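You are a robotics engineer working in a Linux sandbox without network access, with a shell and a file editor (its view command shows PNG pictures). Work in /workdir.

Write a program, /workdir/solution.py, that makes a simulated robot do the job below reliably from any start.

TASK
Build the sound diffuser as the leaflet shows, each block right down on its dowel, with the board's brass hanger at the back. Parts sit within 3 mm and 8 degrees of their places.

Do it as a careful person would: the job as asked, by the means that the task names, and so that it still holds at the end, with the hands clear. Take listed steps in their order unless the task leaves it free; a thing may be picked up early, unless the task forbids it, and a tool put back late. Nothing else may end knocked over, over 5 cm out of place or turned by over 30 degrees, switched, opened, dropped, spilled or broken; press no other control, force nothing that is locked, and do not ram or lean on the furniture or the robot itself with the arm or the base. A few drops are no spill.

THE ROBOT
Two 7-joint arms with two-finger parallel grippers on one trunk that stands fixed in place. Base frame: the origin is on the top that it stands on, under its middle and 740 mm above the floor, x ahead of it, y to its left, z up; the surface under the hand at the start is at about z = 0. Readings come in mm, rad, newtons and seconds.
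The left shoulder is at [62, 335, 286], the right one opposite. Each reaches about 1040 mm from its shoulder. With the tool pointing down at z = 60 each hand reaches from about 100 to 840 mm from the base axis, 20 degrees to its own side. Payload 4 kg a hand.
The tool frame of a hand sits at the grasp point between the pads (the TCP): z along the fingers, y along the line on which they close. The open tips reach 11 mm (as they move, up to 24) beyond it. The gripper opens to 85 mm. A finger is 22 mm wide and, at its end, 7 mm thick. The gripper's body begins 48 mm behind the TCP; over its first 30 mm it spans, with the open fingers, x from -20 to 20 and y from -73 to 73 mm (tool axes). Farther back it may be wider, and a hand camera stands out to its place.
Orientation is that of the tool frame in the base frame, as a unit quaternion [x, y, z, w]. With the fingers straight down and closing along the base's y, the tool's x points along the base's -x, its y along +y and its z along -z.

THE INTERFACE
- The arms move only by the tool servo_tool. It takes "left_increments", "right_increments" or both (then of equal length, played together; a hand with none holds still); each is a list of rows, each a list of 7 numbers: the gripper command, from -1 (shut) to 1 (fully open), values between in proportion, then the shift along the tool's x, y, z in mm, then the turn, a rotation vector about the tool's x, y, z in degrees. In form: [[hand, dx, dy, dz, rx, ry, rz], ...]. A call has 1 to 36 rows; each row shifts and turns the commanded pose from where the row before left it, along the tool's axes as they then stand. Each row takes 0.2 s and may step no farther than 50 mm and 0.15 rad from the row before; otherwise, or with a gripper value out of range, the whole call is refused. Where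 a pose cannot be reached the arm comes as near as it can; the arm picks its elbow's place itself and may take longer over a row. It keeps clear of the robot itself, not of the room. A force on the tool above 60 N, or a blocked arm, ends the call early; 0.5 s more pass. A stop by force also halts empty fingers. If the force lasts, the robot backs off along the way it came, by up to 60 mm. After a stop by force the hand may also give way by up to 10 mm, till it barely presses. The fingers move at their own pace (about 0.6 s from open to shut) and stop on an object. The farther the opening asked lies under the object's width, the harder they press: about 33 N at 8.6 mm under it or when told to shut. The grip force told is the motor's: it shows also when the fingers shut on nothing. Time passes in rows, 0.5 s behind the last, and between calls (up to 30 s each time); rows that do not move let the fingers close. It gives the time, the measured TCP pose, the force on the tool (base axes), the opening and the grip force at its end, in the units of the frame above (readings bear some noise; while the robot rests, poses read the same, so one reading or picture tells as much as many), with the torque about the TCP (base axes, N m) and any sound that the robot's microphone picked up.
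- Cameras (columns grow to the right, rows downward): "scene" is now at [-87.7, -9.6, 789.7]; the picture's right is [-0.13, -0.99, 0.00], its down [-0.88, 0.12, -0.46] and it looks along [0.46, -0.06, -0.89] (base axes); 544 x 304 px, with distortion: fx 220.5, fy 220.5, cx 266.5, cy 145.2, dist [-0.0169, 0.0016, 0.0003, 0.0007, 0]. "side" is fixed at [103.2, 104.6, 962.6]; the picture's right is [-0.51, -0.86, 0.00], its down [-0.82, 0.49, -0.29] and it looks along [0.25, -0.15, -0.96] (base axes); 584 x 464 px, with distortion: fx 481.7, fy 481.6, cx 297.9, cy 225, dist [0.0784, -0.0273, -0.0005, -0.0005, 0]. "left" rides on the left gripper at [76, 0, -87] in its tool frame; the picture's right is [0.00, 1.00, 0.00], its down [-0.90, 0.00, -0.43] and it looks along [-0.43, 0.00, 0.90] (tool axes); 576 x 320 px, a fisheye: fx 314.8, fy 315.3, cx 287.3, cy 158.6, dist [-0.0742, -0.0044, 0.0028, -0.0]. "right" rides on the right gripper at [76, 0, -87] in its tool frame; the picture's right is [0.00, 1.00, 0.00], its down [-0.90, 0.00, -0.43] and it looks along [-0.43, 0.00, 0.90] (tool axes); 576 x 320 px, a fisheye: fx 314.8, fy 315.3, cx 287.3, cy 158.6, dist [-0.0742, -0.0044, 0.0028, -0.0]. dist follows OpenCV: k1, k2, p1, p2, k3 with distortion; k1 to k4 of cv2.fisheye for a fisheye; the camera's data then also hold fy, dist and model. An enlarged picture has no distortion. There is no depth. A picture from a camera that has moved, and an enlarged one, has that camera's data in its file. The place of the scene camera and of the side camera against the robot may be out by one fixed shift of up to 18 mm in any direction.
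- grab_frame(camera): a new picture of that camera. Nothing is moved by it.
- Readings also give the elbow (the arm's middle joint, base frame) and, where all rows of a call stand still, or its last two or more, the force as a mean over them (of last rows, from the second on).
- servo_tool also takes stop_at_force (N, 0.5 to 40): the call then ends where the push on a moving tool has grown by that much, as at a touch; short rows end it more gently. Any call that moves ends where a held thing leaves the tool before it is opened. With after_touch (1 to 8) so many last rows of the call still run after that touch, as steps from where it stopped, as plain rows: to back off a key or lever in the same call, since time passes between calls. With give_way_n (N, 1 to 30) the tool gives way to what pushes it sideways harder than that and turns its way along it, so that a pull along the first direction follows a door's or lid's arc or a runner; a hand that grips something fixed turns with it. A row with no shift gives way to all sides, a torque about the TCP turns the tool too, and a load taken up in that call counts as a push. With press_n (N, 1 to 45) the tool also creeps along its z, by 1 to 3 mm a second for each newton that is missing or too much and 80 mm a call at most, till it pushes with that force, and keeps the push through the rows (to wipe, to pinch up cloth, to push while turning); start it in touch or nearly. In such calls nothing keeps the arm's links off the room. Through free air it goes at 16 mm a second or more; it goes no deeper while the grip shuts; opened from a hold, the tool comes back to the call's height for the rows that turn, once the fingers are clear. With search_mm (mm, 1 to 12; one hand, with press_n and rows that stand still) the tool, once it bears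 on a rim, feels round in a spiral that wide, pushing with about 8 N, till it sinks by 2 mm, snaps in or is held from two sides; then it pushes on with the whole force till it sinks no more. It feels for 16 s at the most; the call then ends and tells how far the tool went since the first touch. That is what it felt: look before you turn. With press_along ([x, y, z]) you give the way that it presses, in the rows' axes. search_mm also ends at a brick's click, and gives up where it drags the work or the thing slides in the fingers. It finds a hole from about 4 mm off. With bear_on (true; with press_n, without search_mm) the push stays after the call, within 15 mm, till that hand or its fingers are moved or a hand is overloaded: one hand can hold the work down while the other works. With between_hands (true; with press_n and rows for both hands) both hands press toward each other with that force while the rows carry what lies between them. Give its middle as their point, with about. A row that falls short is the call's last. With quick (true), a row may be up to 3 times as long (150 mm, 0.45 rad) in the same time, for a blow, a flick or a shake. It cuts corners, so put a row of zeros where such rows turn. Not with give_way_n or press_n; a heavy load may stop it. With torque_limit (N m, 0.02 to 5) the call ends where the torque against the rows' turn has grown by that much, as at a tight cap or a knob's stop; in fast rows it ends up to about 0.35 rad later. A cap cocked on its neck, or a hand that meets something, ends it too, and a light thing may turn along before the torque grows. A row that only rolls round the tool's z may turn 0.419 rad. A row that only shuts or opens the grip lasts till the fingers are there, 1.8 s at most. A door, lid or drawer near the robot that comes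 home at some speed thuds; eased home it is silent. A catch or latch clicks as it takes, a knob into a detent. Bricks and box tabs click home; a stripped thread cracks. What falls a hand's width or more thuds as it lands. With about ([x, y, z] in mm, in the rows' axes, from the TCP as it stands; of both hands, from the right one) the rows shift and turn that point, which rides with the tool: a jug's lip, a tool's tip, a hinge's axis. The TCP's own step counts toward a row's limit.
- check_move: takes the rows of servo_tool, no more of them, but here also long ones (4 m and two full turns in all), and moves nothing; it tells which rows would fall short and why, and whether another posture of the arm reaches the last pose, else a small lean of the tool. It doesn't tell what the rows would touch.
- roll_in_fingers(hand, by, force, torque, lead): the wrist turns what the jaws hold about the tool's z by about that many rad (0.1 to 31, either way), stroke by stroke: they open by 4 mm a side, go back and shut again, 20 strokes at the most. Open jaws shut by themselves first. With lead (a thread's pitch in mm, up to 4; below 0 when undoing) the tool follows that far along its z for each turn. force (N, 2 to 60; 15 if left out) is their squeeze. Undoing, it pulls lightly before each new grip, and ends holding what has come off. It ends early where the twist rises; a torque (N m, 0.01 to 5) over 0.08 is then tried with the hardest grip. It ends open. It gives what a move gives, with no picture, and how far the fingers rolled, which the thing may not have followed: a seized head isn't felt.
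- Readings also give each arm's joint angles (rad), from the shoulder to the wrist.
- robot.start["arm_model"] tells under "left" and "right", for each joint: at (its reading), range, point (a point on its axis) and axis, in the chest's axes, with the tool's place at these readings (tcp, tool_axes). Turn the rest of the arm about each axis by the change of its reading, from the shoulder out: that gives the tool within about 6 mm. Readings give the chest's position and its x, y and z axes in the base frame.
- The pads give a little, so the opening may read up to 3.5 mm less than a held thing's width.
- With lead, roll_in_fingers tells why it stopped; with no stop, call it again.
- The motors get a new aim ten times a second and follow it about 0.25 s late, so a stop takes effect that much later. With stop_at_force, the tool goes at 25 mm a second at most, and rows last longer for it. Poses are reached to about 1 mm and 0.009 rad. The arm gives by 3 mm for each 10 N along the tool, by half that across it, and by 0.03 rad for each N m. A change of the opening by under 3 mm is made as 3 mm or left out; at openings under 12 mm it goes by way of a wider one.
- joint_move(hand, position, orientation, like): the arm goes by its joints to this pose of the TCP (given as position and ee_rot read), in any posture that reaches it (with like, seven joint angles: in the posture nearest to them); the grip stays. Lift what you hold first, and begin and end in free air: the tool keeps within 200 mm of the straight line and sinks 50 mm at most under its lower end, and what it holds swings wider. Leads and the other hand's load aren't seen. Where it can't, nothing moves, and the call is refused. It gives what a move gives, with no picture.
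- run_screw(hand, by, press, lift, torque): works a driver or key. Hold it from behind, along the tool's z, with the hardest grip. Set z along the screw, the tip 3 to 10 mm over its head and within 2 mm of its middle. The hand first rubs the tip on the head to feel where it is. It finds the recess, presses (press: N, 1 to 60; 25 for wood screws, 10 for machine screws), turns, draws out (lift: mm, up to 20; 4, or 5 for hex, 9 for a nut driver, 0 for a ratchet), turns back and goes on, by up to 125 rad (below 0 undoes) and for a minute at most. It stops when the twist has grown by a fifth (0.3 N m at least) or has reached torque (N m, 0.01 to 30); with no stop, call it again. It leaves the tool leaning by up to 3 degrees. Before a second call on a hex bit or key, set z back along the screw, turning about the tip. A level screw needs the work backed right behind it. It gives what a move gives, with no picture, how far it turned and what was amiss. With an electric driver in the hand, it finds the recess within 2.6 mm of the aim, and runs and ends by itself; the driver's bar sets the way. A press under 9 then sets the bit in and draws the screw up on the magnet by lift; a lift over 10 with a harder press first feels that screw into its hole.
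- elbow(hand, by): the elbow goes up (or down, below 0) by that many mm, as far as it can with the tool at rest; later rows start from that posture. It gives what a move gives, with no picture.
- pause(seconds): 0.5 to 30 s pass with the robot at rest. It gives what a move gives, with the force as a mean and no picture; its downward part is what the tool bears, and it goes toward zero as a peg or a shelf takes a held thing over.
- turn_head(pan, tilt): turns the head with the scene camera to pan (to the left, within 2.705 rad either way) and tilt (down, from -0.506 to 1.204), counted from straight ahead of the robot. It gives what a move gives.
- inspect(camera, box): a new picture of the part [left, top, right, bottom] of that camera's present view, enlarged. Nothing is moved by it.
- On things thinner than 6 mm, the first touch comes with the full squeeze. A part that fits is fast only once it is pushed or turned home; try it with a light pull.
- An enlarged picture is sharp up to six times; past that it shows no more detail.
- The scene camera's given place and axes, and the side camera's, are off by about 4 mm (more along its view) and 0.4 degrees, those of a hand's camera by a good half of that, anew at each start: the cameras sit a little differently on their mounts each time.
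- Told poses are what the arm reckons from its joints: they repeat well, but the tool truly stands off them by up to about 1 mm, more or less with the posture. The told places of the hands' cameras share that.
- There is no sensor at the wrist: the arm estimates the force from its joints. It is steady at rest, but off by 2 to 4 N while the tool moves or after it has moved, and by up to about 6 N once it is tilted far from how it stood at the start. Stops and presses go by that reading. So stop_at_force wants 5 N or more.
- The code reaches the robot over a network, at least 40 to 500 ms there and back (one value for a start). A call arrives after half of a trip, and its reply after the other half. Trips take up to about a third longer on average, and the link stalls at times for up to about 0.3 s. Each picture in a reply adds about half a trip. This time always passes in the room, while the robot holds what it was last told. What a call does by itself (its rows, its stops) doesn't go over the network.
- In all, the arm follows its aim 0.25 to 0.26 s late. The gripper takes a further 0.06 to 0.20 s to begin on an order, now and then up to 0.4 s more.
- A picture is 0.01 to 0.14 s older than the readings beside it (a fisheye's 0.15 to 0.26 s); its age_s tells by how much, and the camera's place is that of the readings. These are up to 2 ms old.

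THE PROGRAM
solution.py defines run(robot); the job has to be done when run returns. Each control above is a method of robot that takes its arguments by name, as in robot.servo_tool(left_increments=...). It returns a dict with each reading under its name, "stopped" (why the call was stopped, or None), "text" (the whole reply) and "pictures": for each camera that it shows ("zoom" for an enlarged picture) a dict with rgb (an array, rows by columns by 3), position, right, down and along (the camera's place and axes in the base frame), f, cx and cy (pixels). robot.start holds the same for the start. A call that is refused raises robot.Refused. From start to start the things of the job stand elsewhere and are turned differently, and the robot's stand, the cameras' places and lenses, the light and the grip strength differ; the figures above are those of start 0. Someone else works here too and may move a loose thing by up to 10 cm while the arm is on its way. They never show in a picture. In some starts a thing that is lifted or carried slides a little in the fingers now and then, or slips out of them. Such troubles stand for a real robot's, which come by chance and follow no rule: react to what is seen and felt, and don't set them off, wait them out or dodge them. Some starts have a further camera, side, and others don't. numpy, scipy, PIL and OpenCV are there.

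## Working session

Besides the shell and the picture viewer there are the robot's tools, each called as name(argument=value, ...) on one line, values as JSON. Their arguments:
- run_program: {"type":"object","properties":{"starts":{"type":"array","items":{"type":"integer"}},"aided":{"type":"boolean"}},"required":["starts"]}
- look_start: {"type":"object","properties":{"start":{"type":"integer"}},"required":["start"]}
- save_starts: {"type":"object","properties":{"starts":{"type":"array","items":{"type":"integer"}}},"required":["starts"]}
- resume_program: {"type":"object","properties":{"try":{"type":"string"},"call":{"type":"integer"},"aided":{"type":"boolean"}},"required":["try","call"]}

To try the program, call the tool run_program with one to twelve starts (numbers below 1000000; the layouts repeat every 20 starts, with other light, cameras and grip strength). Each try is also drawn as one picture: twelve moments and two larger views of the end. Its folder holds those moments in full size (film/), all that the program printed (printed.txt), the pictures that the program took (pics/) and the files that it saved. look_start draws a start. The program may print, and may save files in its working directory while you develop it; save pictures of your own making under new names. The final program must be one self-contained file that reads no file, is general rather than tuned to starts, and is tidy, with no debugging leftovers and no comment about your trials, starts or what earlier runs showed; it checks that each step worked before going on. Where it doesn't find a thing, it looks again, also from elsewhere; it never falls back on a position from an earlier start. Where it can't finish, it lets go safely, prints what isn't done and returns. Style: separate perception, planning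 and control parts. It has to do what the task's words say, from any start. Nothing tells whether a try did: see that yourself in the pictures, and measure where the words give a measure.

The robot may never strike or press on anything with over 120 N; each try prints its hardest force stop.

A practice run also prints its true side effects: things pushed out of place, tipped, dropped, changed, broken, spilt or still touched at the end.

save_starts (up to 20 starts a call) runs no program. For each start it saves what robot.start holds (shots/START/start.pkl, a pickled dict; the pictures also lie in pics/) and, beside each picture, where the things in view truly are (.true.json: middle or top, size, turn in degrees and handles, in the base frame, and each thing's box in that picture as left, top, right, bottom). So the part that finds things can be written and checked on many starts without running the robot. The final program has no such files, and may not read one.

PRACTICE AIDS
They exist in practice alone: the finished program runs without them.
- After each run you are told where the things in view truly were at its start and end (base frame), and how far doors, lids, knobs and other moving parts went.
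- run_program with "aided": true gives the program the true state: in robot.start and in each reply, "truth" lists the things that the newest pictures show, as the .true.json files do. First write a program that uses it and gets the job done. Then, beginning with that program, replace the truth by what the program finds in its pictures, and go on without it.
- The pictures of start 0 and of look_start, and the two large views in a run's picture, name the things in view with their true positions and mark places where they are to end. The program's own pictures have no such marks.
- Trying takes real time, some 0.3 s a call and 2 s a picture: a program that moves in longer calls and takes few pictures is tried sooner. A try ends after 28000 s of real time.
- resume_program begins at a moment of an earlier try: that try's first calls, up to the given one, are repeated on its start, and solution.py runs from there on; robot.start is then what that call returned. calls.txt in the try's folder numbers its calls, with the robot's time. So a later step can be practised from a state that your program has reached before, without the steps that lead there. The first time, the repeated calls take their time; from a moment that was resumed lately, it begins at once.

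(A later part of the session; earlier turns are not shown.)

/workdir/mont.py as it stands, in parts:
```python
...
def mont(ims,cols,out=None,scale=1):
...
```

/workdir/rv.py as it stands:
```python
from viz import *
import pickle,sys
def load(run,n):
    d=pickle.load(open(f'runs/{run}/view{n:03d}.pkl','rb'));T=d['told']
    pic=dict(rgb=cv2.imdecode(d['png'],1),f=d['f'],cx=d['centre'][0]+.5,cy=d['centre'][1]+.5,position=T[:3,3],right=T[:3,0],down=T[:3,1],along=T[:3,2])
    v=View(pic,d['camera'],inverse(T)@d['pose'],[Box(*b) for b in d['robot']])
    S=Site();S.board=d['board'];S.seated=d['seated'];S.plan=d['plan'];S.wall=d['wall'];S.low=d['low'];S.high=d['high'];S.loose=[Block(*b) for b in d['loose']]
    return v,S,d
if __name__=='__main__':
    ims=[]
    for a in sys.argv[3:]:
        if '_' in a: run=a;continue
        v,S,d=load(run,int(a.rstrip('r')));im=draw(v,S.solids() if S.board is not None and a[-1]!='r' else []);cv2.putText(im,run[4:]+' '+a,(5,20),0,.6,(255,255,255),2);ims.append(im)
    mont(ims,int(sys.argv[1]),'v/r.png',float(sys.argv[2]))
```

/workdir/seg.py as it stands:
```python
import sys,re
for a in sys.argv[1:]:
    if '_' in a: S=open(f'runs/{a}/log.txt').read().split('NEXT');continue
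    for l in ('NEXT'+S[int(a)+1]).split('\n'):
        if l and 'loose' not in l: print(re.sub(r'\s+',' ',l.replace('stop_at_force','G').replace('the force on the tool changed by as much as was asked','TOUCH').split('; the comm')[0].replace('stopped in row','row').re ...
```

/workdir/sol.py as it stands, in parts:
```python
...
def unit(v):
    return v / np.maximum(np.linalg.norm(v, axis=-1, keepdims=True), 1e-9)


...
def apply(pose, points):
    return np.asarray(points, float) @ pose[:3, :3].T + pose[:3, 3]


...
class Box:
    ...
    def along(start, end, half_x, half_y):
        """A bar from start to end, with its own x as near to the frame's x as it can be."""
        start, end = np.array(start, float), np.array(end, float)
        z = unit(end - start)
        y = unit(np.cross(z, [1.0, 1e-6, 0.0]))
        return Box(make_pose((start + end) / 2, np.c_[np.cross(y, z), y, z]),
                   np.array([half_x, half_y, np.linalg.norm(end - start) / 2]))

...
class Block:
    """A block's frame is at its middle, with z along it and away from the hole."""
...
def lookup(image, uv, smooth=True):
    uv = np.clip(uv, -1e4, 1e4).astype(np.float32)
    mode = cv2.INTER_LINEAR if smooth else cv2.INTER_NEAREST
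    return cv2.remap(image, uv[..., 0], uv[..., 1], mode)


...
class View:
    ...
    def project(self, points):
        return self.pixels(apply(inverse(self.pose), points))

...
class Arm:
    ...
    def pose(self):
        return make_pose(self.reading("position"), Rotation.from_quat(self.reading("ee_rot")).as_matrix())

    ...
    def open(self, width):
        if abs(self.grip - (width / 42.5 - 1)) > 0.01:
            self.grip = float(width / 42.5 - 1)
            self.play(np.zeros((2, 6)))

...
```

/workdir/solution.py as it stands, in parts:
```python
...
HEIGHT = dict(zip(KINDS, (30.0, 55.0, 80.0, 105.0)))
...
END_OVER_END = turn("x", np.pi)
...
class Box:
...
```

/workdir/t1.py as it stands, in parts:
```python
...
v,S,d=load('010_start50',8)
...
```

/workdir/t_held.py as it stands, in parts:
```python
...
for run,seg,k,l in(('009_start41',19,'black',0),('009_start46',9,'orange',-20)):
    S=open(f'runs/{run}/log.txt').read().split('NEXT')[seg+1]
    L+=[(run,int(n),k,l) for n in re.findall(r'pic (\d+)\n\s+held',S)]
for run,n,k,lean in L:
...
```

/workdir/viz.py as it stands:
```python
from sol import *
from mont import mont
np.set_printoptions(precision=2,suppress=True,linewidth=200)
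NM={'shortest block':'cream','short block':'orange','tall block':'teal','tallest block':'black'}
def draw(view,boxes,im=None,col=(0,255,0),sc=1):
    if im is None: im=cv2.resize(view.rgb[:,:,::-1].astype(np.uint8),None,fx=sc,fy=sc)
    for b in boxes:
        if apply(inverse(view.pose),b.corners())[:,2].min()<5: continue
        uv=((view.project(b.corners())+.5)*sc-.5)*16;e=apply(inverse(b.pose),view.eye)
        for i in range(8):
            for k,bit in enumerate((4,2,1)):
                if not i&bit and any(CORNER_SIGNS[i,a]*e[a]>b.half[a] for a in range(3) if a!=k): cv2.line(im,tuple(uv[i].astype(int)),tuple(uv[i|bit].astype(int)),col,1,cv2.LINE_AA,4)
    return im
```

```bash
cd /workdir && cat > t_hole.py <<'E'
from rv import *
import glob,re
ims=[]
g=np.arange(-19,19.1,.5);G=np.stack(np.meshgrid(g,g),-1);r=np.linalg.norm(G,axis=-1)
for run in sys.argv[1:]:
    T=open(f'runs/{run}/log.txt').read();cnt=0
    for m in re.finditer(r'SCRUT.*\(',T):
        n=int(re.findall(r'pic (\d+)',T[:m.start()])[-1]);cnt+=1
        if cnt>(3 if '69' in run else 6): break
        try: S=load(run,n+1)[1]
        except Exception: continue
        k,p,z=re.search(r"\('(\w+)', array\(\[(.*?)\]\), array\(\[(.*?)\]",T[m.start():]).groups();p=np.array(p.split(','),float);z=unit(np.array(z.split(','),float))
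        V=[load(run,i)[0] for i in range(n-4,n+1)]
        b=Block(k,Box.along(p-z,p+z,1,1).pose)
        for v in V:
            for e in(np.eye(4),END_OVER_END):
                P=apply(b.pose@e,np.dstack([G,np.full(r.shape,HEIGHT[k]/2)]));fc=unit(v.eye-P[38,38])@(b.pose@e)[:3,2]
                if fc<.27: continue
                uv=v.project(P);im=lookup(v.rgb,uv);im=np.clip(im*130/(im.mean()+1),0,255)[...,::-1].astype(np.uint8).copy()
                L=cv2.GaussianBlur(lookup(np.log(v.rgb.mean(2)+8),uv),(0,0),1.5);ring=L[(r>8.5)&(r<12)];dev=np.abs(L-np.median(ring))
                a,c=np.percentile(dev[r<6],92),np.percentile(dev[(r>8.5)&(r<12)],75)
                im=np.vstack([im,np.zeros((24,77,3),np.uint8)]);cv2.putText(im,'%s f%.2f'%(v.camera[0],fc),(0,86),0,.35,(255,255,255),1);cv2.putText(im,'%.2f %.2f'%(a,c),(0,98),0,.35,(255,255,255),1);ims.append(im)
mont(ims,14,'v/r.png',1)
E
python t_hole.py 010_start42 010_start48 010_start56 010_start59 011_start69
```

```text
(no output)
```

View /workdir/v/r.png

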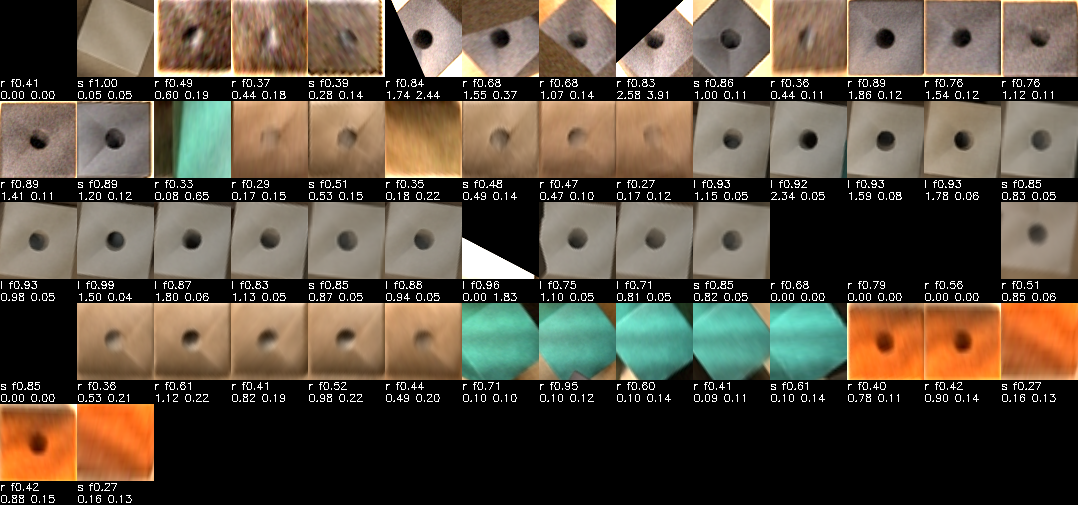

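```bash
cd /workdir && grep -H 'sits.*False' runs/01[01]*/log.txt | sed 's/runs.//; s/.log.txt//; s/  */ /g' | head -20; python - <<'E'
import glob,re,numpy as np
np.set_printoptions(precision=2,suppress=True)
A=[];B=[];P=[]
for f in glob.glob('runs/011*/log.txt'):
    L=open(f).read().split('\n')
    for i,l in enumerate(L):
        m=re.search(r'sits.* m(-?[\d.]+) \[(.*)\]',l)
        if m: (B if 'sits' in L[i-1] or 'sits' in L[i+1] else A).append([float(m[1])]+list(map(float,m[2].split())))
        m=re.search(r'push True \[.*\] \[(.*)\]',l)
        if m: P.append(list(map(float,m[1].split())))
for X in(A,B,P): print(len(X));print(np.percentile(X,[0,2,50,98,100],axis=0))
E
grep -B3 'sits.*False' runs/011_start70/log.txt | head; grep 'pic' runs/011_start62/log.txt | tail -16 | tr '\n' ' '
```

```text
010_start42: sits (2, 0) False m0.71 [ 1.4 -0.2 3.4 -0.5]
010_start42: sits (2, 0) False m0.51 [ 1.4 -0.5 1.2 -5. ]
010_start42: sits (0, 0) False m0.74 [-1.6 -0.8 1. 4.9]
010_start44: sits (3, 3) False m0.68 [ 2. -2. -2.8 5.2]
011_start57: sits (1, 3) False m0.65 [ 1.5 -0.1 -0.8 4.9]
011_start62: sits (0, 4) False m0.70 [-1.2 1.2 3. 0. ]
011_start69: sits (3, 3) False m0.77 [0. 0.8 3.1 0. ]
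011_start69: sits (3, 3) False m0.77 [0. 1.2 3.1 0. ]
011_start70: sits (1, 1) False m0.78 [ 2.9 -0.7 4. -2.1]
156
[[ 0.61 -1.7  -1.3  -1.8  -2.8 ]
 [ 0.65 -0.68 -0.79 -1.47 -1.97]
 [ 0.77  0.2   0.    0.5   0.  ]
 [ 0.83  0.99  0.8   1.9   1.8 ]
 [ 0.85  2.9   1.    4.    2.  ]]
217
[[ 0.46 -1.2  -1.2  -3.   -2.6 ]
 [ 0.51 -0.8  -0.77 -1.5  -1.8 ]
 [ 0.74  0.    0.3   0.5   0.  ]
 [ 0.81  1.2   1.7   2.44  2.3 ]
 [ 0.82  2.3   2.2   3.1   4.9 ]]
155
[[-1.4  -1.   -1.1 ]
 [-0.89 -0.79 -0.58]
 [ 0.    0.    0.4 ]
 [ 0.7   0.8   1.2 ]
 [ 0.8   1.    1.4 ]]
  #76 211s servo r [ 365.6 -286.7  165.1] F [ 2.9 -0.4 -0.2] w 47.3 
  #77 look right pic 26
    board True 0.78 [ 339.6 -328.     2.5]
    sits (1, 1) False m0.78 [ 2.9 -0.7  4.  -2.1]
  #357 look right pic 93   #359 look right pic 94   #361 look right pic 95   #363 look right pic 96   #365 look scene pic 97   #372 look right pic 98   #381 look right pic 99   #385 look right pic 100   #388 look right pic 101   #393 look right pic 102   #397 look right pic 103   #400 look right pic 104   #402 look right pic 105   #404 look right pic 106   #406 look right pic 107   #408 look scene pic 108 
```

```bash
cd /workdir && for i in 9 41 43 44 47 50; do python seg.py 010_start42 $i | grep -m3 -B1 'NEXT\|TOUCH' | grep -v '^--\|board\|look' | sed 's/array//g' | cut -c1-130; done
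```

```text
NEXT ('cream', 'right', ([ 208.7, -359.9, 15. ]), (0, 2), 'cost 20.2 lean 30', 56.0)
 #251 545s servo r [ 463.3 -238.5 105.9] F [-1.6 0.3 0.9] w 37.8 G row 4 (right): TOUCH
 #255 551s servo r [ 463.9 -238.3 104.9] F [-1.3 1.3 -0.9] w 37.8 G row 4 (right): TOUCH
NEXT ('black', 'left', ([ 243.7, -193.5, 52.5]), (2, 3), 'cost 11.1 lean 10', 56.0)
NEXT ('black', 'left', ([347.5, 7.1, 19. ]), (2, 3), 'cost 27.1 lean 40', 56.0)
 #832 1934s servo l [385.6 49.4 165.1] F [ 2.4 -0.4 1.4] w 56.6 
 #833 1938s servo l [386.3 48.4 97.7] F [ 1. -0.7 2.1] w 56.6 G row 5 (left): TOUCH
NEXT ('black', 'left', ([347.9, 7.6, 19. ]), (2, 3), 'cost 28.9 lean 40', 56.0)
 #862 2011s servo l [385.8 49.4 164.7] F [ 2.2 -0.4 2.2] w 56.6 
 #863 2015s servo l [386.1 49.3 98.1] F [ 2. -1.1 2.9] w 56.6 G row 5 (left): TOUCH
NEXT ('black', 'right', ([ 243.5, -194. , 52.5]), ([304., -12., 19.]), 'cost 10.1 lean 120', 56.0)
 held m0.90 [-0.7 0.4 -1.2 0. 0. 0. ]
 #940 2228s servo r [303.1 -61.1 31.1] F [-0.6 1.6 0.7] w 37.8 G row 7 (right): TOUCH
NEXT ('black', 'right', ([201.7, 14.2, 19. ]), ([424. , 12. , 52.5]), 'cost 18.4 lean 45', 56.0)
 #974 2343s servo r [207.3 66.7 164.5] F [ 0.7 2.3 -1.6] w 56.6 
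 #975 2349s servo r [207.6 67.5 43.5] F [-2. 3.2 0.2] w 56.6 G row 8 (right): TOUCH
```

```bash
cd /workdir && python seg.py 010_start42 35 36 | sed 's/array//g' | grep -v sits | cut -c1-150 | head -64 | tail -42;  python seg.py 010_start42 43 | grep -m2 pic
```

```text
NEXT ('black', 'left', ([ 208., -228., 19.]), ([ 208., -156., 19.]), 'cost 1.9 lean 105', 56.0)
 #646 1446s joint l [370.4 409.5 419.8] F [ 0.8 -1.4 -0.6] w 47.2 
 #647 1449s joint r [ 268.2 -128.1 210.3] F [-0.6 0.9 -1.4] w 84.6 
 #648 look right pic 190
 #649 1454s joint r [ 277.5 -137.1 209.7] F [-2.2 1.3 -0.6] w 84.6 
 #650 look right pic 191
 #651 1460s joint r [ 316.9 -196.2 210. ] F [-2.9 3.4 0.7] w 84.6 
 #652 look right pic 192
 #653 1465s joint r [ 322.5 -206.4 209.9] F [-0.6 3.1 -0.4] w 84.6 
 #654 look right pic 193
 #655 1469s joint r [ 318. -519.3 420.1] F [ 0.4 1.1 -2.5] w 84.6 
 #656 look scene pic 194
 SCRUT [ 208. -228.] 5 lack [0, 0, 0, 0] seated 19 ('black', ([ 209.8, -227.9, 19. ]), ([ -1., 100., -0.]), '0.77')
NEXT ('black', 'left', ([ 209.8, -227.9, 19. ]), (2, 3), 'cost 14.8 lean 30', 56.0)
 #657 1480s joint l [425.7 124.5 439.3] F [ 0.8 -1.2 0.4] w 47.2 
 #658 1489s joint l [ 209.2 -169.9 164.4] F [ 1.8 -0.1 -0.6] w 47.2 
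 #659 1490s servo l [ 209.4 -169.7 165.3] F [ 1.5 -0.4 -1. ] w 56.6 
 #660 1496s servo l [ 209.2 -169.6 26.5] F [ 0.5 -0.7 -0.2] w 56.6 G 
 #661 1498s servo l [ 209.1 -169.8 26.5] F [ 0.5 -0.6 0.6] w 37.8 
 #662 1500s servo l [ 209.2 -169.1 165.8] F [ 0.3 -0.5 -1.8] w 37.8 
 #663 1502s joint r [ 378.7 -297.7 419.3] F [-1.7 0.8 -2.9] w 84.6 
 #664 1510s joint l [382.1 193.7 300.4] F [ 1.2 -1.5 -1.5] w 37.8 
 #665 1519s joint l [382.3 194.1 300. ] F [ 0.6 -0.1 -0.5] w 37.8 
 #666 1522s joint l [ 374.1 -270.5 249.1] F [ 0.5 0.5 -0.6] w 37.8 
 #667 look left pic 195
 held m0.87 [ 3. -0. -1.4 -0. 6.5 -0. ]
 board False 0.34 0.30 0.25 0.24 0.26 0.26 [ 394.6 -238.4 -0.4]
!!! Setback the board is not where it was
PRINT Looking again: the board is not where it was.
 #668 1525s joint l [ 208.1 -192.8 249.4] F [ 0.9 -0.6 -1.5] w 37.8 
 #669 look left pic 196
 held m0.89 [-0.1 -0.2 -0.3 0. 0. 0. ]
 #670 1532s servo l [ 208.4 -193.5 110.5] F [ 0.7 -0.7 1.7] w 37.8 G row 7 (left): TOUCH
 #671 1534s servo l [ 208.4 -192.6 110.5] F [ 0.8 -0.2 -0.5] w 47.2 
 #672 1535s servo l [ 208.6 -192.8 165.3] F [ 2.6 -0.8 -0.7] w 47.2 
 #673 1540s joint l [369.7 409.2 420.2] F [ 0.2 -1.6 1. ] w 47.2 
 #674 1543s joint r [ 317.8 -519. 419.7] F [-0.6 1.9 -1. ] w 84.6 
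 #675 look scene pic 197
 board True 0.28 0.77 0.53 0.48 0.49 0.48 [ 430. -219.6 -15. ]
 #676 look scene pic 198
 #677 look scene pic 199
 #836 look scene pic 249
 #837 look scene pic 250
```

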